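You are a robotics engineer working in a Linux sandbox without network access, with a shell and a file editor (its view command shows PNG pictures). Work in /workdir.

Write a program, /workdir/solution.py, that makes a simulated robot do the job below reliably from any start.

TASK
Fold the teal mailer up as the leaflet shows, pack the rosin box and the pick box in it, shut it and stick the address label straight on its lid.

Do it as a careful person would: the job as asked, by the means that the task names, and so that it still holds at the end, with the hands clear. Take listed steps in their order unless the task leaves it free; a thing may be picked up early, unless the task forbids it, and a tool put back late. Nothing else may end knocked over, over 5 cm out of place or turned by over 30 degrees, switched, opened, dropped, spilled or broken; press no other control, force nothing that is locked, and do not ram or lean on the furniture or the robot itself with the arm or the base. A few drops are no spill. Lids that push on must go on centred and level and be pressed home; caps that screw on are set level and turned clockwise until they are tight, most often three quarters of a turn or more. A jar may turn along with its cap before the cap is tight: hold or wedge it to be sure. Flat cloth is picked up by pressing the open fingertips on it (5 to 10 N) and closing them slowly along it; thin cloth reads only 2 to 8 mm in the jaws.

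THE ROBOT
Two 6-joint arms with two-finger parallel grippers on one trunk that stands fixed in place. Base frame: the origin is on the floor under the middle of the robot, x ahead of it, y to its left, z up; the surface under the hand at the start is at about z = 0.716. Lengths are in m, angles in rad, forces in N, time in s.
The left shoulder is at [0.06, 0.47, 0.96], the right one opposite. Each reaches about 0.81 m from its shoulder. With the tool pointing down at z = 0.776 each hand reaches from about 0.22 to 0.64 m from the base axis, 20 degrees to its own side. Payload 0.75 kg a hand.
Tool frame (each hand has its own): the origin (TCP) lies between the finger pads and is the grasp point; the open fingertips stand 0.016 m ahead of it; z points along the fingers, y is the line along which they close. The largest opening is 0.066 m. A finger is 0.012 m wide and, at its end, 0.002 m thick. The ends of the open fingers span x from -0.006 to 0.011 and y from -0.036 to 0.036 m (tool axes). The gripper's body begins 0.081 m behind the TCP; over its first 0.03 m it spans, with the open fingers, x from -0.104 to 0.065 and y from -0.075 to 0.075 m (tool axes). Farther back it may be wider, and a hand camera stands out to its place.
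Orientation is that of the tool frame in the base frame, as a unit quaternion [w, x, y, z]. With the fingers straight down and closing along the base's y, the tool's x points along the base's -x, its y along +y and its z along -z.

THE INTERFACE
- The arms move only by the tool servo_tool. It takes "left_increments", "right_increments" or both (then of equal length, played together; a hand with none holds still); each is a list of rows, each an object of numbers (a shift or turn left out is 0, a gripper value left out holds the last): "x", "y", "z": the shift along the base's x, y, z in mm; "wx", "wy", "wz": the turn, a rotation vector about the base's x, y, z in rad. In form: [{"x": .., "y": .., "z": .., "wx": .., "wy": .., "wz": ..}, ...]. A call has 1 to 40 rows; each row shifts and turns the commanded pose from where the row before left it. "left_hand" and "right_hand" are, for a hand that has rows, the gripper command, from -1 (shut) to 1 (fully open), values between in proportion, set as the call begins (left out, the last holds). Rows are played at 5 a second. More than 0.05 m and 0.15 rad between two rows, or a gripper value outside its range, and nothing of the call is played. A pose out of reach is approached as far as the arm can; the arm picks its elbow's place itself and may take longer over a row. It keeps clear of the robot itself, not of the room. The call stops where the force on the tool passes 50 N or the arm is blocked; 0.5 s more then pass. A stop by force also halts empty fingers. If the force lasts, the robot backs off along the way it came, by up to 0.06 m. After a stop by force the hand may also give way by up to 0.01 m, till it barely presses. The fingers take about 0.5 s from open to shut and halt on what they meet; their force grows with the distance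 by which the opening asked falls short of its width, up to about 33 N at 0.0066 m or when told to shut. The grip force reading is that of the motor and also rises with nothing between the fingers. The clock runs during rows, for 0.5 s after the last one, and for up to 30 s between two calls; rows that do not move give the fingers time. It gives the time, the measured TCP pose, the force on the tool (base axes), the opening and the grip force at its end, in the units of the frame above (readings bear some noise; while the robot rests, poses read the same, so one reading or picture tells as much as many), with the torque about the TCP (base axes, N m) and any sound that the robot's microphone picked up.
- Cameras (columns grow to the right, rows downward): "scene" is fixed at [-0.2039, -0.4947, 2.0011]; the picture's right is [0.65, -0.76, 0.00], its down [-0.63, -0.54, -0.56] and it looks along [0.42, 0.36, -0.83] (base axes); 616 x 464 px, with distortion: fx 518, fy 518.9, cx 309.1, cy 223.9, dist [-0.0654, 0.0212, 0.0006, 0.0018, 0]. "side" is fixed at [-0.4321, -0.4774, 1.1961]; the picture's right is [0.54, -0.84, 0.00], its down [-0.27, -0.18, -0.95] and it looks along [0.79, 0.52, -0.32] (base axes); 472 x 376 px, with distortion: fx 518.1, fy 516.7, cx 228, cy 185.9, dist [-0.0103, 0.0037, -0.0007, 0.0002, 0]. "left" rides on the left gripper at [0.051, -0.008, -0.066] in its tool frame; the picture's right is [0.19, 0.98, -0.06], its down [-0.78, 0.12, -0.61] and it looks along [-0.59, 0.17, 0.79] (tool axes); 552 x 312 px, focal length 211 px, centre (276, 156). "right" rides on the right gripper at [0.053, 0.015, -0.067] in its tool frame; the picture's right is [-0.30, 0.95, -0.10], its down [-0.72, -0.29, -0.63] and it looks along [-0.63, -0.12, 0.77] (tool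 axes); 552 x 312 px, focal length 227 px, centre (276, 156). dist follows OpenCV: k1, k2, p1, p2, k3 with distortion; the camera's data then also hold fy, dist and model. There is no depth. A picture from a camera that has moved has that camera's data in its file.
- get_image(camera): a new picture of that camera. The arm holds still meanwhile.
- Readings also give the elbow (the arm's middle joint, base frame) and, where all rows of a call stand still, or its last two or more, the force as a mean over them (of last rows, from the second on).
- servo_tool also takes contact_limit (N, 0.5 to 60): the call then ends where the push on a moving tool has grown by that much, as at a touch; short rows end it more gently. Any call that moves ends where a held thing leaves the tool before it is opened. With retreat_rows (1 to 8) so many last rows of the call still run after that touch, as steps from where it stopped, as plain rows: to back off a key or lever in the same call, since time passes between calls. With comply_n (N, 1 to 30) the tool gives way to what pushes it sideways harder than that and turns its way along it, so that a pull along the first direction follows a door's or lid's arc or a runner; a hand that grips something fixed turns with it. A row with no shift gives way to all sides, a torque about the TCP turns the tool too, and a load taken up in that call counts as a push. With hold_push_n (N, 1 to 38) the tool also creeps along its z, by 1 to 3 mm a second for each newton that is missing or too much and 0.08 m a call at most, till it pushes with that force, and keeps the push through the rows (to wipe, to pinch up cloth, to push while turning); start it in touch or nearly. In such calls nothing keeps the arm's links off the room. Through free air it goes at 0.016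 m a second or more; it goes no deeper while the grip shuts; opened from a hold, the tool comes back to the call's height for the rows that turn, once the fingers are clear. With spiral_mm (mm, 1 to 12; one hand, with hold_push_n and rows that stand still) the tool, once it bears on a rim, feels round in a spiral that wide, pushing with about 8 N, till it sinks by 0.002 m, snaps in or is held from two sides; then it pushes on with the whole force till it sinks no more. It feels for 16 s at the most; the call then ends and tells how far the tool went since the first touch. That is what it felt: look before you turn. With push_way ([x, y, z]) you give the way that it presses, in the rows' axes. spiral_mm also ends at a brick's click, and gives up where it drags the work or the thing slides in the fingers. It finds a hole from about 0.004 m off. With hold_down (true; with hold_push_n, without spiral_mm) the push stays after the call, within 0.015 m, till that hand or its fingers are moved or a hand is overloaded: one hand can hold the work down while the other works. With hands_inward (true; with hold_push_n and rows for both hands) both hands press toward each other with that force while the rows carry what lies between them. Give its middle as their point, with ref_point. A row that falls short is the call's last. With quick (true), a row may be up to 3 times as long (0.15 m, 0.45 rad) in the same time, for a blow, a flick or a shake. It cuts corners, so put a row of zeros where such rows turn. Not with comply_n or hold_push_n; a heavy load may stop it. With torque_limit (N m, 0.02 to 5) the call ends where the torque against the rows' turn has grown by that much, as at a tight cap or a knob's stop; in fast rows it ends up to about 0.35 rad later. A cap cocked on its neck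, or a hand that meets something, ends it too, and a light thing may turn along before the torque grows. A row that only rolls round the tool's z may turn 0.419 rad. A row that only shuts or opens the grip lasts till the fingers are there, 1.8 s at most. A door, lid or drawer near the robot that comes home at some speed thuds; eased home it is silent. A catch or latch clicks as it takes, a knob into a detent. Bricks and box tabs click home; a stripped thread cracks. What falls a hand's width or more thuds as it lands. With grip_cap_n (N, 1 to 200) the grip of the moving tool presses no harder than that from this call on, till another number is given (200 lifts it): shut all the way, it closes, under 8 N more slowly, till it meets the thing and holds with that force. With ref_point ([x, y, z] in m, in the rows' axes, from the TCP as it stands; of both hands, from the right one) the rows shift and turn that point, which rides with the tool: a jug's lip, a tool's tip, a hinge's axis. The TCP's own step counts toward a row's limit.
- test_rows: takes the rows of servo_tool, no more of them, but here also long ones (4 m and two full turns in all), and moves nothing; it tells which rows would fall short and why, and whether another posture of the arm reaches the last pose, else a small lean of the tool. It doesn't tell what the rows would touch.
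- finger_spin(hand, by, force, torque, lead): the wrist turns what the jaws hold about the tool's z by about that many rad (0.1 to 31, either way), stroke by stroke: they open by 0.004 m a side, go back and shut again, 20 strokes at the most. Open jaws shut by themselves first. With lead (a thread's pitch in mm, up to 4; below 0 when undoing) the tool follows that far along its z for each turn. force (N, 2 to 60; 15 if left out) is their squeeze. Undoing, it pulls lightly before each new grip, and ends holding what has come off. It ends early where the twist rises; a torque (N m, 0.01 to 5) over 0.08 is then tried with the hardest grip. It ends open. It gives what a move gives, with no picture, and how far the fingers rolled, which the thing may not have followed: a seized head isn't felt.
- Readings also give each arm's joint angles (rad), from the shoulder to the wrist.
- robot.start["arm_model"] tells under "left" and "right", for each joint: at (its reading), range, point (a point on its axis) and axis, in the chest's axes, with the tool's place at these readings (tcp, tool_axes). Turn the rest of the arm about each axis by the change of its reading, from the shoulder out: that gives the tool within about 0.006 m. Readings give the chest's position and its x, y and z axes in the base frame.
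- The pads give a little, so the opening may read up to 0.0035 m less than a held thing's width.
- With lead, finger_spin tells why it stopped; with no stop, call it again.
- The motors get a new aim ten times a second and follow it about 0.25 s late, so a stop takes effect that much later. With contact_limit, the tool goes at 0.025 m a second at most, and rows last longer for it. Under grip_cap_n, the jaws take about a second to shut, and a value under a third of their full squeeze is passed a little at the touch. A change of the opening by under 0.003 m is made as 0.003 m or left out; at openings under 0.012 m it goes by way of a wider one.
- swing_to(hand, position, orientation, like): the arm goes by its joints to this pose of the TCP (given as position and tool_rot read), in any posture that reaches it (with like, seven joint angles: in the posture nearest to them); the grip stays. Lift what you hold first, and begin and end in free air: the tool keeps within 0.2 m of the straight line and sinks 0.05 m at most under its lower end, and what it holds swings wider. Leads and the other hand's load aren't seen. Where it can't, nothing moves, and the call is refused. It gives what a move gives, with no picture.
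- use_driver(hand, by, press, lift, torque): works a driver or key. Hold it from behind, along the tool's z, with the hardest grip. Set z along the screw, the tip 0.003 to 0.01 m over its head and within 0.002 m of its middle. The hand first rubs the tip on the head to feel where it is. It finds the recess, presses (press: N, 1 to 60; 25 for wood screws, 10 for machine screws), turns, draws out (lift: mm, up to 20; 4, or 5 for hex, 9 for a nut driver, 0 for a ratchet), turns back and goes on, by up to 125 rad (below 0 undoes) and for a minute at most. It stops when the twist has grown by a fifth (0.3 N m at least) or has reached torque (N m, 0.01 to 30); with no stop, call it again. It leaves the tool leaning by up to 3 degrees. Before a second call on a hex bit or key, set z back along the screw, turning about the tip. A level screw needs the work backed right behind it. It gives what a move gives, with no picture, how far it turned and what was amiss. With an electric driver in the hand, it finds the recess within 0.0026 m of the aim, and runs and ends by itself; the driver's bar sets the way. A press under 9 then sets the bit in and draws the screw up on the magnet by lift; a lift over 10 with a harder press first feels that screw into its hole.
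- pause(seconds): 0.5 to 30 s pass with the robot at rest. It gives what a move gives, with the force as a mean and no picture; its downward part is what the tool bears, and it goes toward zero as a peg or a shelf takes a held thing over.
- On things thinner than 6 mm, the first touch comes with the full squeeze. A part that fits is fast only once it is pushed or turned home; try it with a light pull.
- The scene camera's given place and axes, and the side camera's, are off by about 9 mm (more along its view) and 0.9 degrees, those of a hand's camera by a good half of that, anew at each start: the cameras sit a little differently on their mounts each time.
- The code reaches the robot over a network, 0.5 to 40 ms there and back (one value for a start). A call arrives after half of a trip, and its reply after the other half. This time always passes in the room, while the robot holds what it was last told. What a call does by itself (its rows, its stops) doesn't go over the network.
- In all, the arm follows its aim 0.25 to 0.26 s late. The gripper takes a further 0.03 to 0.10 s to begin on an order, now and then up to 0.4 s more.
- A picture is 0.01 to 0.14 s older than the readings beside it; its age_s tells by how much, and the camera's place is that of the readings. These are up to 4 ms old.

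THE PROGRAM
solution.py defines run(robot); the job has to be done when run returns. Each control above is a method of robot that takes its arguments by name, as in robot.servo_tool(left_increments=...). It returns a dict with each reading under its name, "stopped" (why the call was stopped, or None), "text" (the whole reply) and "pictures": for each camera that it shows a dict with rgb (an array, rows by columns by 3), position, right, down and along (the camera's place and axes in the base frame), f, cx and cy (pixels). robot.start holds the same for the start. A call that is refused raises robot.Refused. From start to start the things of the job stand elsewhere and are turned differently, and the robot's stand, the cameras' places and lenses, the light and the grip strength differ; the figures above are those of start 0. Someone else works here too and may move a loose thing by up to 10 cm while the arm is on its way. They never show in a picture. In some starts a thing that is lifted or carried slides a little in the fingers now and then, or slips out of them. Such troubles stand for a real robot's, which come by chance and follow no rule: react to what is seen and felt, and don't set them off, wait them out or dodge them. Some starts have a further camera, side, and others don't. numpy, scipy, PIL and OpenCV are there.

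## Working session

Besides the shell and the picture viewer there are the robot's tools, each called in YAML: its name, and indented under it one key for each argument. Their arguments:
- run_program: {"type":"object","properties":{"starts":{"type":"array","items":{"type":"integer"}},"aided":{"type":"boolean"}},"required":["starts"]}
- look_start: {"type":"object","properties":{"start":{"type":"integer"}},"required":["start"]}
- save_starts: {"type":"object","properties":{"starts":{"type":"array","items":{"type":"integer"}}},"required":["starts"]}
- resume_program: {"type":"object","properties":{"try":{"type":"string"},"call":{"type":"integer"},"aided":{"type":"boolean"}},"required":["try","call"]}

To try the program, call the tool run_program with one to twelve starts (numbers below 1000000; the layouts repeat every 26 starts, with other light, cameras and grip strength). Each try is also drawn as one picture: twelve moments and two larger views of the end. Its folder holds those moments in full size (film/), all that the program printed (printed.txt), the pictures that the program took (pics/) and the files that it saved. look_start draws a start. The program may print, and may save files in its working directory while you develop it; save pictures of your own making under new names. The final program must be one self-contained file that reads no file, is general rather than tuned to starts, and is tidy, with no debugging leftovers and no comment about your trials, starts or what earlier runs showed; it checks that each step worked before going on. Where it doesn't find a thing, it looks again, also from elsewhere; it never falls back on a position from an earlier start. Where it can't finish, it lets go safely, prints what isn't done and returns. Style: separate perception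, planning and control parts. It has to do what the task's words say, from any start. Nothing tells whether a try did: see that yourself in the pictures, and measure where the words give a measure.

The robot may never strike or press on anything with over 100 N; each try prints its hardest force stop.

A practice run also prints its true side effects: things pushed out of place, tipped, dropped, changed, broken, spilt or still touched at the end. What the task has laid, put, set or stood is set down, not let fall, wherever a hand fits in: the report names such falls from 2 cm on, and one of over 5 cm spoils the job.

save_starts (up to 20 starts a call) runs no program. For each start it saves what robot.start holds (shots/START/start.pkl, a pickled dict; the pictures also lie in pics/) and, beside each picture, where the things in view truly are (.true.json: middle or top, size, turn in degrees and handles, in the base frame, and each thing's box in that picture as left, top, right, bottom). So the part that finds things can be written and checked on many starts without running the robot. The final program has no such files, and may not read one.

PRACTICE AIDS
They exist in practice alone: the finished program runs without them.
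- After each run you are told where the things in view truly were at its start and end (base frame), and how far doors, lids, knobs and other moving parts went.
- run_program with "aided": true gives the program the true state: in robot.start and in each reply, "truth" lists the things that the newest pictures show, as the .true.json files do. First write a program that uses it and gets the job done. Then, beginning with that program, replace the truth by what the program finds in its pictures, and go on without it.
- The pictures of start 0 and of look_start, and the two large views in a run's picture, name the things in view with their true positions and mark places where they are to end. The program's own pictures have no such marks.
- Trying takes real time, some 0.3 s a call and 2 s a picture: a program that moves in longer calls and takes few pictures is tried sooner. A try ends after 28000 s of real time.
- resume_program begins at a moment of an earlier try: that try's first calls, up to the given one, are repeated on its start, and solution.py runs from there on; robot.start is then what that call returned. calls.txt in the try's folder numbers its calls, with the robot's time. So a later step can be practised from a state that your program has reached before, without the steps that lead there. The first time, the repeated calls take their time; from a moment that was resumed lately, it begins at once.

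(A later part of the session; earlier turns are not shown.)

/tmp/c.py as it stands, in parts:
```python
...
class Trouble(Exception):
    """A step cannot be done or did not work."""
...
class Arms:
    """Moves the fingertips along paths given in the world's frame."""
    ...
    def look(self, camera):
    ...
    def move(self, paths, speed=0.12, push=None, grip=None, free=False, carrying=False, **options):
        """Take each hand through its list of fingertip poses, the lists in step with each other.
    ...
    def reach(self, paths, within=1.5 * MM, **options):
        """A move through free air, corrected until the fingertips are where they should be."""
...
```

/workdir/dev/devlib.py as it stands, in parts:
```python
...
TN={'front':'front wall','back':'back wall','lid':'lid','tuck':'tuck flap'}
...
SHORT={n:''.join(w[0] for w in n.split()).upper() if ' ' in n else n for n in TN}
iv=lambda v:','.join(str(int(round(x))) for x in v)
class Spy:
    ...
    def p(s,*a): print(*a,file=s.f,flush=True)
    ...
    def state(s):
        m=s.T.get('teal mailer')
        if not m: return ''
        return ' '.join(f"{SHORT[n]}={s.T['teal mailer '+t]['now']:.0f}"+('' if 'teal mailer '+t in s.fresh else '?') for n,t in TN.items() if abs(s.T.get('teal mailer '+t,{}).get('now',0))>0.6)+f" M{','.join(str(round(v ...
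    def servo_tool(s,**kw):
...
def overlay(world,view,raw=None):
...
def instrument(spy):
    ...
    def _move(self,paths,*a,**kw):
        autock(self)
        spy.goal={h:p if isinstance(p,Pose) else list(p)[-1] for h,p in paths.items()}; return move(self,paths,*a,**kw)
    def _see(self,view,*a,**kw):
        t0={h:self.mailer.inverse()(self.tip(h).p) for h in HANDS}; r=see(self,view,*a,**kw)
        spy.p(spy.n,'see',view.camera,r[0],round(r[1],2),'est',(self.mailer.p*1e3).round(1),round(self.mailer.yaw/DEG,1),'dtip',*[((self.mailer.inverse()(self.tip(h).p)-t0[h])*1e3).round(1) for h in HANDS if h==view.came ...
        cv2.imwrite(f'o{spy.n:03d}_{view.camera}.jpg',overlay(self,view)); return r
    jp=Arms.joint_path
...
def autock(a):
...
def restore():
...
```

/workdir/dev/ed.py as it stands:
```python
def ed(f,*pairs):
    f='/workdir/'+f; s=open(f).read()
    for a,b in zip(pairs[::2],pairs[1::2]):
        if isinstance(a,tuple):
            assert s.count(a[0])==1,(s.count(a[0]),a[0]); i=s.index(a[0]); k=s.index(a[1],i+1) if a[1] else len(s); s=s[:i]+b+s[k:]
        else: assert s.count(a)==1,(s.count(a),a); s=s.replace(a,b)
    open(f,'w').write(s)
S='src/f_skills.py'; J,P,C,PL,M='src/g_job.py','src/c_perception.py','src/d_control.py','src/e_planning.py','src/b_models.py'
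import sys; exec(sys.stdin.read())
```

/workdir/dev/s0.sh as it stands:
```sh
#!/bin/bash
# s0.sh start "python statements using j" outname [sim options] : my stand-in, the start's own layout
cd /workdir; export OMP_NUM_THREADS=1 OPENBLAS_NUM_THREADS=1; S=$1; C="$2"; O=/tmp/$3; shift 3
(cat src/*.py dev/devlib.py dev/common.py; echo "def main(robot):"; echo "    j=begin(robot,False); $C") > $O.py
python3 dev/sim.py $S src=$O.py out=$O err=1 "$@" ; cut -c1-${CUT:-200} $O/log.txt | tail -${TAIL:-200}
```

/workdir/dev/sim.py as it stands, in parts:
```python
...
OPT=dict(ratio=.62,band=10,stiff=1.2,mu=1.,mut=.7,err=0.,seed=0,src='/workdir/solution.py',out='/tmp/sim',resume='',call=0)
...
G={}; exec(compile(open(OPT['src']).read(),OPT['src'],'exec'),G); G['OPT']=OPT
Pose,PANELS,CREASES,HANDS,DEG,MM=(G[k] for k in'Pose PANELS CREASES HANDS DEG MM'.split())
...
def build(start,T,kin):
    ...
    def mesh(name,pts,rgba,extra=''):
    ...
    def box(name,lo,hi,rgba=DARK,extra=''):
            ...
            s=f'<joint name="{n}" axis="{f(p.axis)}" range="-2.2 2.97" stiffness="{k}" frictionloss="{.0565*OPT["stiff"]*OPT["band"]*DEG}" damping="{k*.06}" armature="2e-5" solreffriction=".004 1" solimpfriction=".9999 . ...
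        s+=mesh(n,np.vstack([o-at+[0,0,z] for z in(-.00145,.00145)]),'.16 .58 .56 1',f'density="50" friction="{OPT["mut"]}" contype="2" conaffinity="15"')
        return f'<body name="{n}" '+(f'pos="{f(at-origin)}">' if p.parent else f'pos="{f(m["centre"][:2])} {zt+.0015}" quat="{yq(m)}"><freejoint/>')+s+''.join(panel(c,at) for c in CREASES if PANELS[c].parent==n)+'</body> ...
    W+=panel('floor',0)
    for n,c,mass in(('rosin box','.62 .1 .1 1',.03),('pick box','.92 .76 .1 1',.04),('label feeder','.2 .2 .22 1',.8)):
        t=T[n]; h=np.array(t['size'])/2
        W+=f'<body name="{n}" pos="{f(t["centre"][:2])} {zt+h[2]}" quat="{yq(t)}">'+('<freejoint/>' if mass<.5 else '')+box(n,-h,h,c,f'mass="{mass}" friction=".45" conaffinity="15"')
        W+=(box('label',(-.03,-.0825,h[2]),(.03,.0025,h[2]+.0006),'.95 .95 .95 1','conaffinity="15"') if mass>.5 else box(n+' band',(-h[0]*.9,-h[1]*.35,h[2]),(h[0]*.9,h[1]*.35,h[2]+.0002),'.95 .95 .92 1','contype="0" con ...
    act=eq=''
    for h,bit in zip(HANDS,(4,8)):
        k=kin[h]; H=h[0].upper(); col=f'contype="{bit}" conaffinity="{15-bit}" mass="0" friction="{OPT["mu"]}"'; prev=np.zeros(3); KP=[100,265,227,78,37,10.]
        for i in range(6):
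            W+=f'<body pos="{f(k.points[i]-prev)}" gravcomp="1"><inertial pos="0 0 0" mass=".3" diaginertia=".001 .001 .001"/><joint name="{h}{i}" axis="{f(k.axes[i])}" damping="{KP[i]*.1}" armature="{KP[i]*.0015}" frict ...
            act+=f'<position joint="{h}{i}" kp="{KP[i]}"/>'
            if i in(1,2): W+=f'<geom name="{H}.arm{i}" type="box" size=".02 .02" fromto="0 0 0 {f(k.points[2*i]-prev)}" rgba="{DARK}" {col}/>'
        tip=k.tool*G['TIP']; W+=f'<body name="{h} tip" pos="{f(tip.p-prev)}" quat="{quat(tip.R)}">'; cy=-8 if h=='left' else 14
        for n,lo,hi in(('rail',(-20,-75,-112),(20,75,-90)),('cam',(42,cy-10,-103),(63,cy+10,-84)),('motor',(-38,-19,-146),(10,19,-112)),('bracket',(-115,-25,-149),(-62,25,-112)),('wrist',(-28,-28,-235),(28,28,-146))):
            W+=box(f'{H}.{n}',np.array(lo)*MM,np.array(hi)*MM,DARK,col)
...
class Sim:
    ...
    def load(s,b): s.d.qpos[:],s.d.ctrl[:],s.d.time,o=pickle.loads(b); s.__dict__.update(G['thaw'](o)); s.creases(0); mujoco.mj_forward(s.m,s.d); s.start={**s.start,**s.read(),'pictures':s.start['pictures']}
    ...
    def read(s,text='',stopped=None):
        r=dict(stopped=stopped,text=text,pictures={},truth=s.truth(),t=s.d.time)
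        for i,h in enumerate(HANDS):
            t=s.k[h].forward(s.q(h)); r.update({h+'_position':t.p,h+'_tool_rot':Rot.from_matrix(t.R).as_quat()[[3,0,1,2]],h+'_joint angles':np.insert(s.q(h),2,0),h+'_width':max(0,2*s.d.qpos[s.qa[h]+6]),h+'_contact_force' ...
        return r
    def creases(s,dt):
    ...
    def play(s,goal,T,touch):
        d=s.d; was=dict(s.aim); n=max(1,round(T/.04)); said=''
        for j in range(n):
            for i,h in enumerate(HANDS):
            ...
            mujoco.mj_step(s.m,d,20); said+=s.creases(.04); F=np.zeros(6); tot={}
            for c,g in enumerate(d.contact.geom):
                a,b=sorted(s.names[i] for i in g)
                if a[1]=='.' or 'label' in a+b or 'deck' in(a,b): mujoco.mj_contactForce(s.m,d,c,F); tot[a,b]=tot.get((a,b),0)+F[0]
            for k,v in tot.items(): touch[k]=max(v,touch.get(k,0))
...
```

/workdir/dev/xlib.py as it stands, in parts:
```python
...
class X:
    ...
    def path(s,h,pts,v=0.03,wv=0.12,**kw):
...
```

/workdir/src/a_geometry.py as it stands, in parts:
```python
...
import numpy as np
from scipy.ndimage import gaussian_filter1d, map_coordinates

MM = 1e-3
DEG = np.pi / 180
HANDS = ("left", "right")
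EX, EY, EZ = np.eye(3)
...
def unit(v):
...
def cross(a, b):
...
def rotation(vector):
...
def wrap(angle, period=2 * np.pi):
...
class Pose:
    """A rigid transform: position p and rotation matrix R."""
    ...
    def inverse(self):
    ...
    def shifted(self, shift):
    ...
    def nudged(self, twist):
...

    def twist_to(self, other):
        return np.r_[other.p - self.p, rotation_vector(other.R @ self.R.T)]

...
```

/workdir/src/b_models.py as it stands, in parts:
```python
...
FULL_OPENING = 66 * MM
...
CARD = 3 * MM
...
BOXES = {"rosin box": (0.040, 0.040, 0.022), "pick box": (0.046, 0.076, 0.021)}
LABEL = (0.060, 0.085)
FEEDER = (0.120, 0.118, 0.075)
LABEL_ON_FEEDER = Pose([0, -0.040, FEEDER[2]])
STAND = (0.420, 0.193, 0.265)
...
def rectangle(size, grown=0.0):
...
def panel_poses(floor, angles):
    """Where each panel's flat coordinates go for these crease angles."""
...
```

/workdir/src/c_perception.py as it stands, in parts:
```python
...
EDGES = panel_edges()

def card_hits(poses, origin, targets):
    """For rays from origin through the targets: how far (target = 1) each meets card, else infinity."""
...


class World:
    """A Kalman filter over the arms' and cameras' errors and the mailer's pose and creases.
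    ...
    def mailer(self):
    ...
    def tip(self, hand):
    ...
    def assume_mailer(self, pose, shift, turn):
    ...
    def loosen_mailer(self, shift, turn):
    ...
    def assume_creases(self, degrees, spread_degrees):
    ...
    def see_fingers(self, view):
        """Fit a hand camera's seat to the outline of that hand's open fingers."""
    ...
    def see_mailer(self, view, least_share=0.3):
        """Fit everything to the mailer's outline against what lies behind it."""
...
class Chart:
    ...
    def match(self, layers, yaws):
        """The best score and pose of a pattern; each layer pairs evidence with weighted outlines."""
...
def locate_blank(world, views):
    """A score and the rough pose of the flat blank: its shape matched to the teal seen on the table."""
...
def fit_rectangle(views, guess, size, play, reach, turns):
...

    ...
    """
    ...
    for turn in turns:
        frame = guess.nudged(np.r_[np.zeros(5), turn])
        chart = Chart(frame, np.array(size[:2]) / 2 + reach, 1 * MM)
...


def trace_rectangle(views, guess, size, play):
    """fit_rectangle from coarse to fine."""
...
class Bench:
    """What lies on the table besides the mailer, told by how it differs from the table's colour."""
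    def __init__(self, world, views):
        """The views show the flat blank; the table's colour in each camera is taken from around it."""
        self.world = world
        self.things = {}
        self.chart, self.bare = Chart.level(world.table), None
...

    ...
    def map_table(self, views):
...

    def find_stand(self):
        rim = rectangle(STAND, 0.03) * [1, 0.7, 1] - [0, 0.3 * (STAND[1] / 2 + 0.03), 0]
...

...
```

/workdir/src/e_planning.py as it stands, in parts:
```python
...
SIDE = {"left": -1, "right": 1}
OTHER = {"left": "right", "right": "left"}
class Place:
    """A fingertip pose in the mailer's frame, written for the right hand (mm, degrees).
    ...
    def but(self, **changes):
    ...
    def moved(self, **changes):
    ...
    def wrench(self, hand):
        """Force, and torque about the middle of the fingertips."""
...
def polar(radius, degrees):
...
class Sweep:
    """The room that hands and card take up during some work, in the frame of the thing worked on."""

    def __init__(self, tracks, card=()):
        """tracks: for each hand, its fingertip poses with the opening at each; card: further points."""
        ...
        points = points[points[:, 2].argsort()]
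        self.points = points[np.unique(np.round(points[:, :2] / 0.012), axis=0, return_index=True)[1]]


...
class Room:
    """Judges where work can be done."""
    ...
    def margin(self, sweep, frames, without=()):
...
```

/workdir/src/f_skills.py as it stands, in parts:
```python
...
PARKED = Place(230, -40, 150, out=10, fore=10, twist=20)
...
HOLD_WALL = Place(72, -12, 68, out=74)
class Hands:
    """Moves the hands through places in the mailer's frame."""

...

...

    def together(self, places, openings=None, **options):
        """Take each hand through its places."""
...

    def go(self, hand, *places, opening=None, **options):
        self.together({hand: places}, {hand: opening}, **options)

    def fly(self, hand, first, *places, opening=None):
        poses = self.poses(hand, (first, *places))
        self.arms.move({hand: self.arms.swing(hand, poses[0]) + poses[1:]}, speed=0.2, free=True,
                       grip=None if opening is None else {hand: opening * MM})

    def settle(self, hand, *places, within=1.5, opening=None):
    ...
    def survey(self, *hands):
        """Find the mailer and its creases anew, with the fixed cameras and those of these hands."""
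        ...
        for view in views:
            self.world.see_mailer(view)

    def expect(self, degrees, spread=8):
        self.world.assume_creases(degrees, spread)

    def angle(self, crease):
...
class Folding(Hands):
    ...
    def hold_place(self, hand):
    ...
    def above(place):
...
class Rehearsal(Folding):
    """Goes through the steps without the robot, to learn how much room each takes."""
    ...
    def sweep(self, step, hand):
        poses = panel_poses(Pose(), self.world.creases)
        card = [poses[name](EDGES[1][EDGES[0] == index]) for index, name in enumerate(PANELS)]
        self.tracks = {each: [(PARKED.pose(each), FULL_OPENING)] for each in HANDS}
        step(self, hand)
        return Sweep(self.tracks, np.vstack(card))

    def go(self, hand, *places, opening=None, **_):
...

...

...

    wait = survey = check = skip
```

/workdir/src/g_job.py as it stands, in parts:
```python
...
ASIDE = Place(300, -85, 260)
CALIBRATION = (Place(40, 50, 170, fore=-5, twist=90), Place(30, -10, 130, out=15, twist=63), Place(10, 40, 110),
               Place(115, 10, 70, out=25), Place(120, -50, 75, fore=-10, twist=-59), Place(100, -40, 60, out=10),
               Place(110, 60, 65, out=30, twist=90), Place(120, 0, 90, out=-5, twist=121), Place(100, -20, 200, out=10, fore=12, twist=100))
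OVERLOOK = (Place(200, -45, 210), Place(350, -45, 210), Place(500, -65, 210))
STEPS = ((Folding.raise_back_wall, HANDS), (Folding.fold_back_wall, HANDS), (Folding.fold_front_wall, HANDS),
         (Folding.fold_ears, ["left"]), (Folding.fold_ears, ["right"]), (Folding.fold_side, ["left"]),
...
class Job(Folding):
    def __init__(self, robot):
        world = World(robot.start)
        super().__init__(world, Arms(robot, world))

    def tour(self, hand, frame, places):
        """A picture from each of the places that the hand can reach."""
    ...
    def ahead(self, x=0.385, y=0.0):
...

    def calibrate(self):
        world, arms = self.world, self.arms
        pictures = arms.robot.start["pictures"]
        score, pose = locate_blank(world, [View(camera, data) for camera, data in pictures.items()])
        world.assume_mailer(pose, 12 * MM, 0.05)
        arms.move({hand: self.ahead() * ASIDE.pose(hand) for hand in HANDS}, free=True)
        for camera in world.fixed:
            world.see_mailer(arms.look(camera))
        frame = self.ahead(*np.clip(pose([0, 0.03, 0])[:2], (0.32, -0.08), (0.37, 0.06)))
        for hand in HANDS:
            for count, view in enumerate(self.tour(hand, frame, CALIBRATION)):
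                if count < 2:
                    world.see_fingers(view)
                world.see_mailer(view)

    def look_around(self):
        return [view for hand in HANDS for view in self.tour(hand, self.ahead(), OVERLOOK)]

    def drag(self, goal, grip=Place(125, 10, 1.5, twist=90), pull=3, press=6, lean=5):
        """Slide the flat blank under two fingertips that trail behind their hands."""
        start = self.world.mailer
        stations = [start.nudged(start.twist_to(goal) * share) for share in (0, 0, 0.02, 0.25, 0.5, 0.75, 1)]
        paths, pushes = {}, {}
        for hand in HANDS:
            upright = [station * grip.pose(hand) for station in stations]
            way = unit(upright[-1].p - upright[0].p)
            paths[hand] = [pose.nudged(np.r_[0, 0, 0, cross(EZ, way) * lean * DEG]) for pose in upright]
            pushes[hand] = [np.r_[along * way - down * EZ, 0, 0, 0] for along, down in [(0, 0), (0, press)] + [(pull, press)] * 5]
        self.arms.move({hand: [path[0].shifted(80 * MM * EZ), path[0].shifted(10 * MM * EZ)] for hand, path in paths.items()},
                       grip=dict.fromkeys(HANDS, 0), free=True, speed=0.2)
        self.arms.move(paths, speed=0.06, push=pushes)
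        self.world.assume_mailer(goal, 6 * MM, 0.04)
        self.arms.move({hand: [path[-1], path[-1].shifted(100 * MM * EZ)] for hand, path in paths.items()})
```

View /workdir/v/a.png

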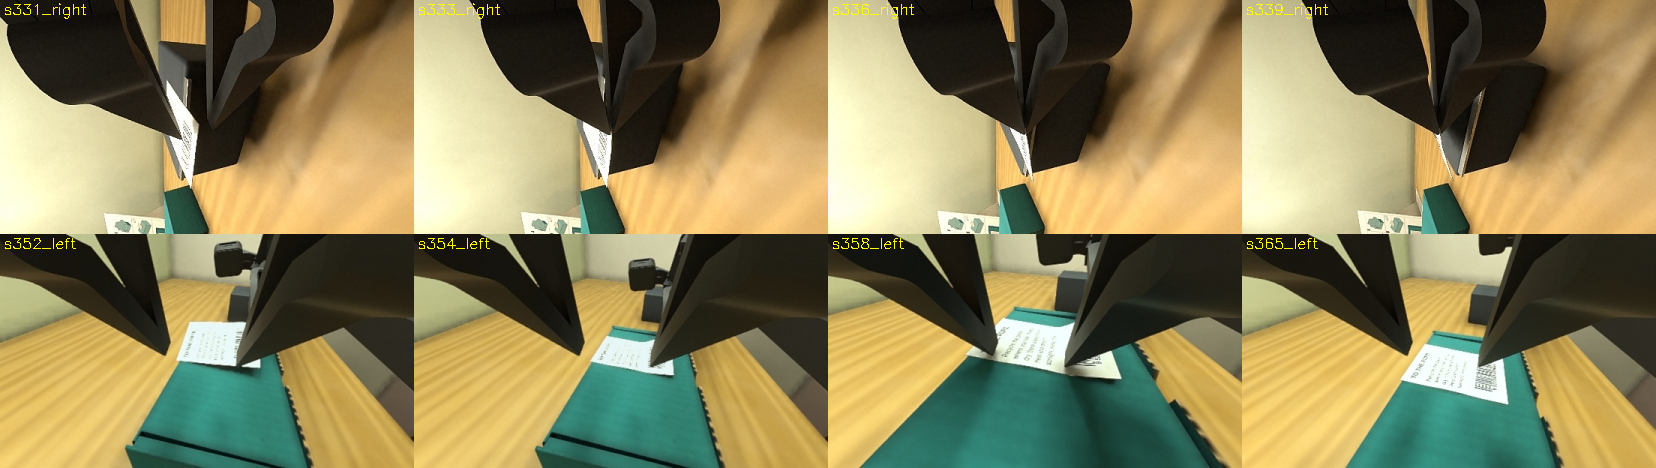

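```bash
cd /workdir && python3 dev/ed.py <<'E'
ed('src/a_geometry.py','''    def twist_to(self''','''    def turned(self, yaw):
        return Pose(self.p, rotation(EZ * yaw) @ self.R)

    def toward(self, other, share):
        return self.nudged(self.twist_to(other) * share)

    def twist_to(self''')
ed(P,'guess.nudged(np.r_[np.zeros(5), turn])','guess.turned(turn)',
('    def find_stand(',None),'''    def note(self, name, found, least):
        score, pose = found
        if score > least:
            self.things[name] = pose
        return score > least

    def find_stand(self):
        rim = rectangle(STAND, 0.03) * [1, 0.7, 1] - [0, 0.3 * (STAND[1] / 2 + 0.03), 0]
        return self.note("stand", self.chart.match([(-self.bare, [(rim, -3), (rectangle(STAND), 1)])],
                                                   np.arange(-130, -49, 2) * DEG), 0.7)

    def find_wall(self):
        bare = np.where(self.chart.points[..., 0] < 0.55, 1, self.bare)
        if "stand" in self.things:
            bare[np.all(np.abs(self.things["stand"].inverse()(self.chart.points)) < np.array(STAND) / 2 + 0.02, axis=2)] = 1
        strip = rectangle((0.7, 0.08))
        return self.note("wall", self.chart.match([(-bare, [(strip + 0.04 * EY, 1), (strip - 0.04 * EY, -1)])],
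                                                  np.arange(-120, -59, 3) * DEG), 1.3)

    def find_feeder(self, views):
        white = self.share(views, FEEDER[2], self.is_white)
        return self.note("feeder", self.chart.match(
            [(-self.bare, [(rectangle(FEEDER, 0.025), -1), (rectangle(FEEDER), 1)]),
             (white, [(rectangle(FEEDER, 0.04), -0.15), (LABEL_ON_FEEDER(rectangle(LABEL)), 1)])],
            np.arange(-180, 180, 4) * DEG), 0.5)

    def find_box(self, name, views):
        """A box shows coloured ends with a white band between them."""
        size = BOXES[name]
        top, band = rectangle(size), rectangle(size) * [1, 0.38, 1]
        around = [(rectangle(size, 0.03), -0.2), (rectangle(size, 0.006), 0)]
        colour = self.share(views, size[2], self.is_red if name == "rosin box" else self.is_yellow)
        return self.note(name, self.chart.match(
            [(colour, around + [(top, 1), (band, 0)]), (self.share(views, size[2], self.is_white), around + [(band, 1)])],
            np.arange(0, 180, 10) * DEG), 0.22)

    def trace_box(self, name, views):
        """Sharpen a box's pose from close views. Gives its width, or None if it is not there."""
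        lift = BOXES[name][2] * EZ
        top, sides, plain = trace_rectangle(views, self.things[name].shifted(lift), BOXES[name], 0.13)
        return sides[0] if self.note(name, (plain, top.shifted(-lift)), 0.25) else None

    def trace_label(self, views):
        """Sharpen the feeder's pose, height included, from close views of the label on it."""
        guess = self.things["feeder"] * LABEL_ON_FEEDER
        fits = [trace_rectangle([view], guess, LABEL, 0.08) for view in views]
        weight = 0.05 * np.outer(EZ, EZ)
        pull = weight @ guess.p
        for view, (pose, _, _) in zip(views, fits):
            sight = unit(pose.p - view.pose.p)
            across = np.eye(3) - np.outer(sight, sight)
            weight, pull = weight + across, pull + across @ pose.p
        label = Pose(np.linalg.solve(weight, pull), fits[0][0].toward(fits[-1][0], 0.5).R)
        return self.note("feeder", (min(plain for _, _, plain in fits), label * LABEL_ON_FEEDER.inverse()), 0.3)


''',
'''        self.world = world
        self.things = {}''','''        self.world = world
        self.things = {}    # poses of the middles of their footprints''')
ed(S,('    """Moves the hands through places','    def together'),'''    """Moves the hands through places in a frame: the mailer's, unless another is given."""

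    def __init__(self, world, arms, frame=None):
        self.world, self.arms, self.frame = world, arms, frame

    def at(self, frame):
        return Hands(self.world, self.arms, frame)

    def poses(self, hand, places):
        return [(self.frame or self.world.mailer) * place.pose(hand) for place in places]

''',('    def together','    def fly'),'''    def go(self, hand, *places, opening=None, **options):
        turn = (self.frame or self.world.mailer).R
        self.arms.move({hand: self.poses(hand, places)}, push={hand: [(place.wrench(hand) @ turn.T).ravel() for place in places]},
                       grip=None if opening is None else {hand: opening * MM}, **options)

''','def fly(self, hand, first, *places, opening=None):','def fly(self, hand, first, *places, opening=None, **options):',
'''speed=0.2, free=True,
                       grip=None if opening is None else {hand: opening * MM})''','''speed=0.2, free=True,
                       grip=None if opening is None else {hand: opening * MM}, **options)''',
'''            self.world.see_mailer(view)

''','''            self.world.see_mailer(view)
        return views

''',
('        poses = panel_poses(Pose(), self.world.creases)\n        card','        self.tracks = {each'),'        card = card_points(self.world.creases)\n','np.vstack(card))','card)')
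ed(P,'def card_hits(','''def card_points(creases):
    poses = panel_poses(Pose(), creases)
    return np.vstack([poses[name](EDGES[1][EDGES[0] == index]) for index, name in enumerate(PANELS)])


def card_hits(''')
ed(PL,'''        self.points = points[np.unique(np.round(points[:, :2] / 0.012), axis=0, return_index=True)[1]]
''','''        self.points = points[np.unique(np.round(points[:, :2] / cell), axis=0, return_index=True)[1]]

    @staticmethod
    def of(hand, places, opening):
        return Sweep({hand: [(place.pose(hand), opening * MM) for place in places]}, cell=4 * MM)
''','def __init__(self, tracks, card=()):','def __init__(self, tracks, card=(), cell=12 * MM):')
open('/workdir/'+PL,'a').write('''

def way_between(start, goal):
    return [start.toward(goal, share) for share in np.linspace(0, 1, 7)]


def plan_stations(room, sweeps):
    """Where the mailer should lie for each of the coming steps, and which hand does it; None: leave it there.

    sweeps: for each step, its sweep for each hand that may do it. Tight places are weighed against more sliding.
    """
    here = room.world.mailer
    stations = [here] + [Pose([x, y, here.p[2]]).turned(yaw * DEG) for x in np.arange(0.31, 0.42, 0.015)
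                         for y in np.arange(-0.12, 0.125, 0.02) for yaw in range(-114, -65, 8)]
    spots = np.array([np.r_[station.p[:2], 0.25 * station.yaw] for station in stations])
    sliding = 1 + 5 * np.linalg.norm(spots - spots[:, None], axis=2) - np.eye(len(stations))
    awkward = 8 * np.sum((spots - [0.375, 0, -np.pi / 8]) ** 2, axis=1)
    cost, choices = 0, []
    for options in sweeps[::-1]:
        margins = np.array([room.margin(sweep, stations, BOXES) for sweep in options.values()])
        total = sliding + cost + awkward + (np.maximum(16 * MM - margins.max(axis=0), 0) / (9 * MM)) ** 2
        cost = total.min(axis=1)
        choices.insert(0, (total.argmin(axis=1), np.array(list(options))[margins.argmax(axis=0)]))
    plan, at = [], 0
    for best_next, best_hand in choices:
        plan.append((None if best_next[at] == at else stations[best_next[at]], str(best_hand[best_next[at]])))
        at = best_next[at]
    return plan


def plan_slide(room, goal):
    """The stations by which the mailer slides to the goal clear of the other things."""
    here, card = room.world.mailer, Sweep({}, card_points(room.world.creases))
    if room.margin(card, way_between(here, goal)[1:], BOXES).min() > 8 * MM:
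        return [goal]

    def worth(via):
        frames = way_between(here, via)[1:] + way_between(via, goal)
        return min(room.margin(card, frames, BOXES).min(), 12 * MM) - 0.03 * np.linalg.norm(via.p - (here.p + goal.p) / 2)

    shifts = np.linspace(-0.06, 0.06, 5)
    return [max((Pose((here.p + goal.p) / 2 + [x, y, 0], here.toward(goal, share).R)
                 for x in shifts for y in shifts for share in (0.5, 0.1, 0.9)), key=worth), goal]


def roomiest(room, options, opening, frames, without=()):
    """Of the options (hand, places), the first with room enough in all the frames, else the least tight."""
    return max(options, key=lambda option: min(room.margin(Sweep.of(*option, opening), frames, without).min(), 10 * MM))


BOX_GRIP = Place(0, 0, 7, fore=10, twist=-90)
BOX_LIFT = 32


def plan_box_grip(room, name, pose):
    """The room to spare, the hand and the way round in which a box is best taken."""
    frames = [pose.turned(turn * DEG) for turn in ((0, 180, 90, 270) if BOXES[name][0] == BOXES[name][1] else (0, 180))]
    options = []
    for hand in HANDS:
        margins = room.margin(Sweep.of(hand, [BOX_GRIP, BOX_GRIP.moved(z=120)], BOXES[name][0] / MM + 18), frames, [name])
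        options += [(min(margin, 20 * MM), hand, frame) for margin, frame in zip(margins, frames)]
    return max(options, key=lambda option: option[0])


def work_area(world, plan, sweeps):
    """Points low over the table that the mailer or a hand will pass."""
    here, card, points = world.mailer, Sweep({}, card_points(world.creases)).points, []
    for (station, hand), options in zip(plan, sweeps):
        if station:
            points += [frame(card) for frame in way_between(here, station)]
        here = station or here
        points.append(here(options[hand].points))
    points = np.vstack(points)
    return cKDTree(points[points[:, 2] < world.table + 35 * MM, :2])


def plan_parking(room, bench, busy, name, hand, start):
    """The nearest spot of bare table outside the work area to which the hand can carry a box."""
    bare = (bench.bare > 0) | (np.linalg.norm(bench.chart.points - start.p, axis=2) < 0.06)
    spots = bench.chart.points[::4, ::4][cv2.blur(bare.astype(np.float32), (25, 25))[::4, ::4] > 0.97]
    spots = spots[(busy.query(spots[:, :2])[0] > 0.085) & (np.linalg.norm(spots - start.p, axis=1) < 0.45)]
    frames = [Pose(spot, start.R).turned(turn * DEG) for spot in spots for turn in (0, -40, 40, -80, 80)]
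    if not frames:
        return None
    margins = room.margin(Sweep.of(hand, [BOX_GRIP, BOX_GRIP.moved(z=120)], 66), frames, [name])
    margins = np.minimum(margins, room.margin(Sweep({}, rectangle(BOXES[name], 0.015)), frames, [name]))
    costs = [np.linalg.norm(start.twist_to(frame) * [1, 1, 1, 0, 0, 0.1]) for frame in frames] - 30 * np.minimum(margins, 20 * MM)

    def carrying_room(frame):
        track = [(each * BOX_GRIP.moved(z=BOX_LIFT).pose(hand), FULL_OPENING) for each in way_between(start, frame)[1:]]
        return min(room.margin(Sweep({hand: track}), [Pose()], BOXES)[0], 8 * MM)

    return max((frames[index] for index in costs.argsort()[:40]), key=carrying_room)


def label_grips():
    """Ways to take the label's overhanging corner from the side, with their approaches; the easiest first."""
    for out, swing in ((72, 18), (64, 10), (60, 3), (55, -3)):
        for hand in HANDS[::-1]:
            grip = Place(18, -40 + 0.28 * swing, 0, out=out, twist=90, swing=swing)
            x, y = polar(1, -swing)
            yield hand, [grip.moved(x=45 * x, y=45 * y, z=45), grip.moved(x=28 * x, y=28 * y, z=3), grip]


''')
ed('src/a_geometry.py','map_coordinates\n','map_coordinates\nfrom scipy.spatial import cKDTree\n')
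ed(J,('    def calibrate(',None),'''    def calibrate(self):
        """Learn the errors of arms and cameras from views of the flat blank. Gives the widest of these views."""
        world, arms = self.world, self.arms
        arms.move({hand: self.ahead() * ASIDE.pose(hand) for hand in HANDS}, free=True)
        views = [arms.look(camera) for camera in (*world.fixed, *HANDS)]
        score, pose = locate_blank(world, views)
        self.check(score > 0.5, "the mailer is not in sight")
        world.assume_mailer(pose, 12 * MM, 0.05)
        wide = {view.camera: view for view in views}
        for camera in world.fixed:
            world.see_mailer(wide[camera])
        frame = self.ahead(*np.clip(pose([0, 0.03, 0])[:2], (0.32, -0.08), (0.37, 0.06)))
        for hand in HANDS:
            for count, view in enumerate(self.tour(hand, frame, CALIBRATION)):
                if count < 2:
                    world.see_fingers(view)
                if world.see_mailer(view, 0.45)[1] < 0.45:
                    self.survey(hand)
                wide[hand] = view
        return list(wide.values())

    def look_around(self, earlier=()):
        """Find the things on the table from above."""
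        bench = self.bench
        views = [view for hand in HANDS for view in self.tour(hand, self.ahead(), OVERLOOK)]
        views += [self.arms.look(camera) for camera in self.world.fixed]
        bench.map_table([*views, *earlier])
        if earlier:
            bench.find_stand()
            bench.find_wall()
        bench.find_feeder(views)
        for name in BOXES:
            bench.find_box(name, views)

    @property
    def room(self):
        return Room(self.world, self.bench.things)

    def park(self):
        for hand in HANDS:
            self.fly(hand, PARKED, opening=66)

    # ---- making room -------------------------------------------------------------------

    def drag(self, goal, pull=3, press=6, lean=5):
        """Slide the mailer under two fingertips that press on flat parts of it."""
        stations = way_between(self.world.mailer, goal)
        spots = [(135, 0), (135, 35), (190, 0), (190, 35)] + [(112, 85), (100, 165)] * (abs(self.angle("back")) < 3)
        paths, pushes = {}, {}
        for hand in HANDS:
            _, (spot,) = roomiest(self.room, [(hand, [Place(x, y, 1.5, twist=twist)]) for x, y in spots
                                              for twist in ((90, 130, -90) if len(spots) > 4 else (-90, -130, 150))], 0, stations)
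            upright = [station * spot.pose(hand) for station in stations[:1] * 2 + stations]
            way = unit(upright[-1].p - upright[0].p)
            paths[hand] = [pose.nudged(np.r_[0, 0, 0, cross(EZ, way) * lean * DEG]) for pose in upright]
            pushes[hand] = [np.r_[along * way - down * EZ, 0, 0, 0] for along, down in [(0, 0), (0, press)] + [(pull, press)] * 7]
            self.fly(hand, spot.but(x=200, z=130), spot.but(z=40), opening=0)
        self.arms.move({hand: path[0].shifted(10 * MM * EZ) for hand, path in paths.items()}, free=True)
        self.arms.move(paths, speed=0.06, push=pushes)
        self.world.assume_mailer(goal, 6 * MM, 0.04)
        self.arms.move({hand: [path[-1], path[-1].shifted(100 * MM * EZ)] for hand, path in paths.items()})

    def shift(self, hand, goal):
        """Slide the mailer by a finished side wall."""
        self.fly(hand, WALL_GRIP.moved(x=70, z=70), WALL_GRIP.moved(z=30), WALL_GRIP, opening=40)
        self.check(5 < self.grip(hand, 0, grip_cap_n=18) < 16, "the fingers missed the side wall")
        self.arms.move({hand: [station * WALL_GRIP.moved(z=2).pose(hand) for station in way_between(self.world.mailer, goal)]}, speed=0.06)
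        self.world.assume_mailer(goal, 6 * MM, 0.04)
        self.grip(hand, 40, grip_cap_n=200)
        self.go(hand, WALL_GRIP.moved(z=30), WALL_GRIP.moved(x=70, z=70))

    def make_room(self, sweeps):
        """Clear the boxes away and slide the mailer until the next step has room. Gives the hand for that step."""
        for _ in range(5):
            plan = plan_stations(self.room, sweeps)
            self.clear_boxes(work_area(self.world, plan, sweeps))
            station, hand = plan[0]
            if station is None:
                break
            for goal in plan_slide(self.room, station):
                walls = [(side, [WALL_GRIP]) for side in HANDS if self.hold_place(side) is HOLD_WALL]
                if walls:
                    self.shift(roomiest(self.room, walls, 40, way_between(self.world.mailer, goal))[0], goal)
                else:
                    self.drag(goal)
                self.park()
                self.survey(*HANDS)
        return hand

    # ---- the two boxes -----------------------------------------------------------------

    def take_box(self, name):
        """Grip a box on the table and lift it a little. Gives the hand, the box's pose and its width in mm."""
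        for _ in range(4):
            if name in self.bench.things:
                _, hand, frame = plan_box_grip(self.room, name, self.bench.things[name])
                self.bench.things[name] = frame
                self.at(frame).fly(hand, BOX_GRIP.moved(z=120), opening=66)
                views = [self.arms.look(hand)]
                self.at(frame).fly(hand, BOX_GRIP.moved(z=45))
                if self.bench.trace_box(name, views + [self.arms.look(hand)]):
                    near, width = self.at(self.bench.things[name]), BOXES[name][0] / MM
                    near.settle(hand, BOX_GRIP.moved(z=25), within=2.5, opening=width + 18)
                    near.go(hand, BOX_GRIP, speed=0.06)
                    held = self.grip(hand, 0, grip_cap_n=12)
                    if abs(held - width) < 8:
                        near.go(hand, BOX_GRIP.moved(z=BOX_LIFT), carrying=True)
                        return hand, near.frame, held
                    near.go(hand, BOX_GRIP, BOX_GRIP.moved(z=45), opening=width + 18, grip_cap_n=200)
                self.at(frame).go(hand, BOX_GRIP.moved(z=120))
            self.look_around()
        raise Trouble(f"the {name} could not be picked up")

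    def put_box(self, hand, frame, width, clear):
        """Set the held box down in the frame and draw the hand up to that height."""
        near = self.at(frame)
        near.go(hand, BOX_GRIP.moved(z=8), BOX_GRIP.but(press=3), speed=0.06, carrying=True)
        self.check(abs(self.world.opening[hand] / MM - width) < 5, "a box slipped from the fingers")
        self.grip(hand, width + 9, grip_cap_n=200)
        near.go(hand, BOX_GRIP.moved(z=clear))

    def clear_boxes(self, busy):
        def in_the_way(name):
            return name in things and busy.query(things[name].p[:2])[0] < np.hypot(*BOXES[name][:2]) / 2 + 0.025

        things = self.bench.things
        for name in sorted(filter(in_the_way, BOXES), key=lambda name: -plan_box_grip(self.room, name, things[name])[0]):
            hand, start, width = self.take_box(name)
            spot = plan_parking(self.room, self.bench, busy, name, hand, start) or start
            self.arms.move({hand: [frame * BOX_GRIP.moved(z=BOX_LIFT).pose(hand) for frame in way_between(start, spot)]}, carrying=True)
            self.put_box(hand, spot, width, 120)
            things[name] = spot

    def pack(self, name):
        self.survey(*HANDS)
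        hand, _, width = self.take_box(name)
        self.fly(hand, BOX_GRIP.moved(x=215, z=BOX_LIFT + 5), carrying=True)
        self.survey(OTHER[hand])
        seat = self.world.mailer * Pose([BOX_SEATS[name] * MM, -2 * MM, CARD / 2])
        self.arms.reach({hand: self.poses(hand, [BOX_GRIP.moved(x=150, z=78)]) + [seat * BOX_GRIP.moved(z=76).pose(hand)]}, 2 * MM, carrying=True)
        self.put_box(hand, seat, width, 75)
        self.bench.things[name] = seat
        self.grip(hand, 66)
        inside = self.bench.trace_box(name, [self.arms.look(hand)])
        self.go(hand, BOX_GRIP.moved(x=170, y=-20, z=110))
        self.fly(hand, PARKED)
        self.check(inside, f"the {name} is not in the mailer")
        del self.bench.things[name]

    # ---- the label ---------------------------------------------------------------------

    def take_label(self):
        """Peel the label off its feeder. Gives the hand and its place in the label's frame."""
        for _ in range(3):
            if "feeder" in self.bench.things:
                frame, views = self.bench.things["feeder"] * LABEL_ON_FEEDER, []
                hand, (over, beside, grip) = roomiest(self.room, list(label_grips()), 20, [frame], ("feeder", "label"))
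                for place in (Place(0, -20, 70, out=5, twist=90), Place(40, -15, 45, out=45, twist=90)):
                    self.at(frame).fly(hand, place, opening=66)
                    views.append(self.arms.look(hand))
                if self.bench.trace_label(views):
                    near = self.at(self.bench.things["feeder"] * LABEL_ON_FEEDER)
                    near.fly(hand, over, opening=20)
                    near.settle(hand, beside)
                    near.settle(hand, grip, within=2)
                    self.grip(hand, 0)
                    near.go(hand, *[grip.moved(y=y, z=z) for y, z in ((2, 15), (8, 35), (20, 60), (20, 90))], speed=0.04)
                    return hand, grip
            self.look_around()
        raise Trouble("the label is not on its feeder")

    def label_on_lid(self, hand, target):
        """Where this hand's camera sees the label on the lid."""
        view = self.arms.look(hand)
        self.world.loosen_mailer(2 * MM, 0.015)
        self.world.see_mailer(view)
        pose, _, plain = trace_rectangle([view], self.world.mailer * target, LABEL, 0.08)
        self.check(plain > 0.3, "the label is not on the lid")
        return pose

    def stick_label(self):
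        hand, grip = self.take_label()
        helper, grip = OTHER[hand], grip.but(z=3.5, out=64)
        self.survey(helper)
        watch = Place(75 + SIDE[helper] * LABEL_SEAT.p[0] / MM, 0, 108, out=8)
        self.fly(helper, watch, opening=66)
        frame = self.world.mailer * LABEL_SEAT
        self.at(frame).fly(hand, grip.moved(x=-5, y=7, z=70), grip.moved(x=-5, y=7, z=45))
        self.at(frame).go(hand, grip.moved(x=-2, y=3, z=25), grip.moved(z=10), grip, speed=0.03)
        for _ in range(3):
            seen = self.label_on_lid(helper, LABEL_SEAT)
            error = seen.twist_to(self.world.mailer * LABEL_SEAT)
            if np.linalg.norm(error[:2]) < 3 * MM and abs(error[5]) < 1.5 * DEG:
                break
            frame = self.world.mailer * LABEL_SEAT * seen.inverse() * frame
            self.at(frame).go(hand, grip.moved(z=8), grip, speed=0.03)
        pin = Place(15 + SIDE[helper] * LABEL_SEAT.p[0] / MM, 8, 64.5, out=25)
        self.go(helper, pin.moved(z=12), opening=40, free=True)
        self.go(helper, pin, pin.but(press=10), speed=0.03)
        loose = grip.but(aside=-3)
        self.at(frame).go(hand, loose, opening=6)
        self.at(frame).go(hand, loose.moved(x=25, y=-10), speed=0.02)
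        self.at(frame).go(hand, loose.moved(x=80, y=-20, z=50))
        self.fly(hand, PARKED, opening=66)
        self.go(helper, pin, pin.moved(z=10))
        self.press_label(helper)
        self.go(helper, watch, opening=66)
        askew = wrap(self.label_on_lid(helper, LABEL_SEAT).yaw - self.world.mailer.yaw)
        self.fly(helper, PARKED)
        self.check(abs(askew) < 5 * DEG, "the label sits askew")

    def press_label(self, hand):
        """Dab all over the label with both fingertips, working away from where it already sticks."""
        dabs = [Place(x, y, 0, out=10) for line, x in enumerate(np.linspace(24, -24, 5))
                for y in np.linspace(17, -17, 5) * (-1) ** line]
        self.at(self.world.mailer * LABEL_SEAT).go(
            hand, *[place for dab in dabs for place in (dab.but(z=5), dab.but(z=4), dab.but(press=7), dab.but(press=7), dab.but(z=5), dab.but(z=5))],
            opening=42)

    # ---- the whole ---------------------------------------------------------------------

    def prepare(self):
        views = self.calibrate()
        self.bench = Bench(self.world, views)
        self.look_around(views)

    def fold(self, first, last):
        sweeps = rehearse(self.world, STEPS[first:])
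        for index, (step, _) in enumerate(STEPS[first:last]):
            hand = self.make_room(sweeps[index:])
            step(self, hand)

    def work(self):
        self.prepare()
        self.fold(0, 7)
        for name in BOX_SEATS:
            self.pack(name)
        self.fold(7, 11)
        self.stick_label()
''',
'STEPS = (','''WALL_GRIP = Place(89.5, -3, 42, fore=8, twist=-90)
BOX_SEATS = {"pick box": 27, "rosin box": -31}
LABEL_SEAT = Pose([20 * MM, 1 * MM, 64.5 * MM])
STEPS = (''',
'''        super().__init__(world, Arms(robot, world))
''','''        super().__init__(world, Arms(robot, world))
        self.bench = None
''')
ed(S,'''    wait = survey = check = skip

''','''    wait = survey = check = skip


def rehearse(world, steps):
    """For each of the steps in turn, its sweep for each hand that may do it."""
    sweeps = []
    for step, hands in steps:
        tries = {hand: Rehearsal(world) for hand in hands}
        sweeps.append({hand: tries[hand].sweep(step, hand) for hand in hands})
        world = tries[hands[0]].world
    return sweeps

''')
ed(PL,'the mailer should lie for each of the coming steps, and which hand does it; None: leave it there.','the mailer should lie for each of the coming steps (None: where it is), and which hand does it.')
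E
cat > dev/common.py <<'E'
def sync(w,spread=1): w.assume_creases({n:SPY.T['teal mailer '+t]['now'] for n,t in TN.items() if 'teal mailer '+t in SPY.T},spread)
def now(n): return SPY.T['teal mailer '+TN[n]]['now']
def pp(p): return f"{iv(p.p[:2]*1e3)}/{p.yaw/DEG:.0f}" if p else '-'
def traced(cls,name,show=None):
    f=getattr(cls,name)
    def g(self,*a,**k):
        if not isinstance(self,Rehearsal): SPY.p('#',SPY.n,name,*[pp(x) if isinstance(x,Pose) else x for x in a if isinstance(x,(str,Pose))]); autock(self.arms)
        return f(self,*a,**k)
    g.__name__=name; setattr(cls,name,g)
def begin(robot,quick=True):
    global STEPS,plan_stations
    for n in 'raise_back_wall fold_back_wall fold_front_wall fold_ears fold_side lock_side fold_tuck fold_wing shut_lid'.split(): traced(Folding,n)
    for n in 'look_around drag shift take_box put_box pack take_label stick_label press_label'.split(): traced(Job,n)
    STEPS=[(getattr(Folding,s[0].__name__),*s[1:]) for s in STEPS]
    ps,note,search,check=plan_stations,Bench.note,World.search_mailer,Hands.check
    def plan_stations(*a):
        r=ps(*a)
        if any(s for s,_ in r): SPY.p('  plan',*[h[0].upper()+(pp(s) if s else '') for s,h in r])
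        return r
    def _note(self,name,found,least):
        t=SPY.T.get({'feeder':'address label'}.get(name,name)); p=found[1]*LABEL_ON_FEEDER if name=='feeder' else found[1]
        SPY.p('  note',name,f'{found[0]:.2f}',pp(p),*([f"err {iv((p.p-t['centre'])*1e3)}/{wrap(p.yaw/DEG-t['yaw'],90):.0f}"] if t else [])); return note(self,name,found,least)
    def _search(self,views):
        r=search(self,views)
        if r<.85: SPY.p('  search',round(r,2))
        return r
    Bench.note,World.search_mailer=_note,_search
    j=restore() if 'STATE' in globals() else Job(robot)
    SPY.job=j; SPY.world=j.world; return j
def ft(j,h):
    w=j.world; t=w.mailer.inverse()*w.tip(h); o=w.opening[h]/2; SPY.p('   tips',(t([[0,-o,0],[0,o,0]])*1e3).round(1).tolist(),'ff',j.arms.reading[h+'_finger_force'])
E
python3 dev/ed.py <<'E'
ed('dev/devlib.py',("        spy.p(spy.n,'see'","        cv2.imwrite(f'o"),'''        m=spy.T.get('teal mailer'); tr=lambda n:spy.T.get('teal mailer '+TN[n],{}).get('now',0)
        if view.camera in HANDS or r[1]<.5: spy.p('  see',view.camera[:2],r[0],round(r[1],2),*([f"err {iv((self.mailer.p-m['centre'])[:2]*1e3)}/{self.mailer.yaw/DEG-m['yaw']:.1f}"] if m else [pp(self.mailer)]),*[f'{SHORT[n]}{v/DEG-tr(n):+.0f}' for n,v in self.creases.items() if abs(v/DEG-tr(n))>(12 if n[-3:] in('ear','top','ner') else 4)])
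''',"cv2.imwrite(f'o{spy.n:03d}_{view.camera}.jpg',overlay(self,view)); return r","return r",
"        autock(self)\n        spy.goal","        autock(self)\n        spy.goal",
"+('' if 'teal mailer' in s.fresh else '?')","""+('' if 'teal mailer' in s.fresh else '?')+''.join(f" {k[0].upper()}{iv(np.array(t['centre'])*1e3)}/{t['yaw']:.0f}"+(f"/t{t['tilt']:.0f}" if t.get('tilt') else '') for k,t in s.T.items() if k in('rosin box','pick box','address label'))""")
ed('dev/sim.py',"    act=eq=''\n",'''    B=pickle.load(open('/tmp/bench.pkl','rb')).get(int(sys.argv[1]))
    if B and 'at' not in OPT:
        st=G['thaw'](B).things['stand']; st.p[2]=zt; W+=mesh('stand',st(np.array([(x,y,z) for x in(-.21,.21) for y,z in((-.0965,0),(.0965,0),(.045,.265))])),'.93 .92 .86 1','conaffinity="15"')
    act=eq=''
''',"'label' in a+b or 'deck' in(a,b)","'label' in a+b or 'deck' in(a,b) or 'stand' in(a,b)","if 'label' in a+b or","if 'label' in a+b or") if 0 else None
s=open('/workdir/dev/sim.py').read()
s=s.replace("    act=eq=''\n",'''    B=pickle.load(open('/tmp/bench.pkl','rb')).get(int(sys.argv[1]))
    if B and 'at' not in OPT:
        st=G['thaw'](B).things['stand']; st.p[2]=zt; W+=mesh('stand',st(np.array([(x,y,z) for x in(-.21,.21) for y,z in((-.0965,0),(.0965,0),(.045,.265))])),'.93 .92 .86 1','conaffinity="15"')
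    act=eq=''
''').replace("or 'deck' in(a,b)","or 'deck' in(a,b) or 'stand' in(a,b)")
open('/workdir/dev/sim.py','w').write(s)
E
cp /tmp/bench.pkl dev/bench.pkl; (time dev/s0.sh 3 "j.work()" a3 > /tmp/a3.out 2>&1) 2>&1 | grep real & dev/s0.sh 6 "j.work()" a6 > /tmp/a6.out 2>&1; wait; for n in 3 6; do head -1 /tmp/a$n.out; grep -E "^#|plan|note|EXC|search|LIMIT|STOP|!|stand" /tmp/a$n/log.txt | cut -c1-170; tail -3 /tmp/a$n.out; done
```

```text
real	0m15.064s
sim 114s real 15s calls 79 END  M329,-173,724/-88 R301,314,733/-124 P459,313,732/140 A272,-466,798/-111
# 39 look_around
  note stand 1.51 762,312/-106
  note wall 1.87 778,-200/-90
  note feeder 1.09 273,-465/-112 err 1,1,-3/-1
  note rosin box 0.61 342,180/50 err -2,-1,-13/-6
  note pick box 0.63 438,168/140 err -1,-2,-12/-0
  plan L385,-20/-90 R L L R L R R R L R
# 55 take_box rosin box
  note rosin box 1.00 344,181/56 err 0,0,-13/0
# 64 put_box left 302,312/56
# 67 take_box pick box
  note pick box 1.00 439,169/140 err 0,-1,-12/0
# 76 put_box left 462,312/140
# 79 drag 385,-20/-90
EXC TypeError("can't multiply sequence by non-int of type 'numpy.bool'") work>fold>make_room>g>drag
# 79 drag 385,-20/-90
EXC TypeError("can't multiply sequence by non-int of type 'numpy.bool'") work>fold>make_room>g>drag
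   spots = [(135, 0), (135, 35), (190, 0), (190, 35)] + [(112, 85), (100, 165)] * (abs(self.angle("back")) < 3)
sim 115s real 14s calls 79 END  M290,-133,719/-85 R320,410,729/-31 P286,329,728/-173 A273,-479,794/-59
# 39 look_around
  note stand 1.68 530,392/-90
  note wall 2.02 778,-280/-90
  note feeder 1.18 271,-476/-60 err -2,3,-1/-1
  note rosin box 0.69 230,132/110 err -1,-1,-12/1
  note pick box 0.61 394,96/10 err -4,1,-11/3
  plan L340,-100/-82 R R400,-120/-82 L R370,0/-90 L R R R L355,0/-82 L
# 55 take_box pick box
  note pick box 0.98 398,93/7 err 0,-2,-11/0
# 64 put_box left 286,328/7
# 67 take_box rosin box
  note rosin box 1.00 230,134/109 err -1,1,-12/-0
# 76 put_box left 318,408/149
# 79 drag 374,-116/-85
EXC TypeError("can't multiply sequence by non-int of type 'numpy.bool'") work>fold>make_room>g>drag
# 79 drag 374,-116/-85
EXC TypeError("can't multiply sequence by non-int of type 'numpy.bool'") work>fold>make_room>g>drag
   spots = [(135, 0), (135, 35), (190, 0), (190, 35)] + [(112, 85), (100, 165)] * (abs(self.angle("back")) < 3)
```

```bash
cd /workdir && python3 dev/ed.py <<'E'
ed(J,('        spots = [(135, 0)','        paths, pushes'),'''        spots, twists = [(135, 0), (135, 35), (190, 0), (190, 35)], (-90, -130, 150)
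        if abs(self.angle("back")) < 3:
            spots, twists = spots + [(112, 85), (100, 165)], (90, 130, -90)
''','''for x, y in spots
                                              for twist in ((90, 130, -90) if len(spots) > 4 else (-90, -130, 150))], 0, stations)''','''
                                              for x, y in spots for twist in twists], 0, stations)''')
E
cat > dev/g.sh <<'E'
#!/bin/bash
# the telling lines of a log
grep -E "^#|plan|note|EXC|search|LIMIT|STOP|!|stand|stopped|reach|^   [a-z]" "$1/log.txt" | grep -v "held thing\|tight" | cut -c1-${CUT:-170} | tail -${TAIL:-100}
E
chmod +x dev/g.sh
for n in 3 6; do dev/s0.sh $n "j.fold(0,7);[j.pack(n) for n in BOX_SEATS];j.fold(7,11);j.take_label()" b$n resume=/tmp/a$n call=79 > /tmp/b$n.out 2>&1 & done; wait; for n in 3 6; do head -1 /tmp/b$n.out; dev/g.sh /tmp/b$n; done
```

```text
sim 263s real 33s calls 164 END front=93 back=91 lid=2 LFE=-10 LBE=-9 LT=2 LW=-2 RFE=-10 RBE=-9 RW=6 M379,-37,724/-90 R301,314,733/-124 P459,313,732/140 A272,-466,798/-111
  plan L385,-20/-90 R L L R L R R R L R
# 79 drag 385,-20/-90
# 90 raise_back_wall left
109 L -106,33,50 e-1,7,5 | back=83 LBE=22 LW=-2 RBE=-4 M378,-37,724/-90 {!R.rail:RBE1 !R.rail:RW0 L:LBE5 L:LW0 L:table17 R:floor13}
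# 118 fold_back_wall right
# 135 fold_front_wall right
EXC Trouble('the front crease is at 146 degrees') fold>g>fold_front_wall>finish>check
   raise Trouble(complaint)
sim 199s real 14s calls 130 END back=6 LBE=6 RT=1 M342,-103,720/-83 R320,410,729/-31 P286,329,728/-173 A273,-479,794/-59
  plan L340,-100/-82 R R400,-120/-82 L R370,0/-90 L R R R L355,0/-82 L
# 79 drag 374,-116/-85
# 90 drag 340,-100/-82
  plan L R R400,-120/-82 L R370,0/-90 L R R R L355,0/-82 L
# 101 raise_back_wall left
EXC Trouble('the back crease is at 6 degrees') fold>g>raise_back_wall>finish>check
   raise Trouble(complaint)
```

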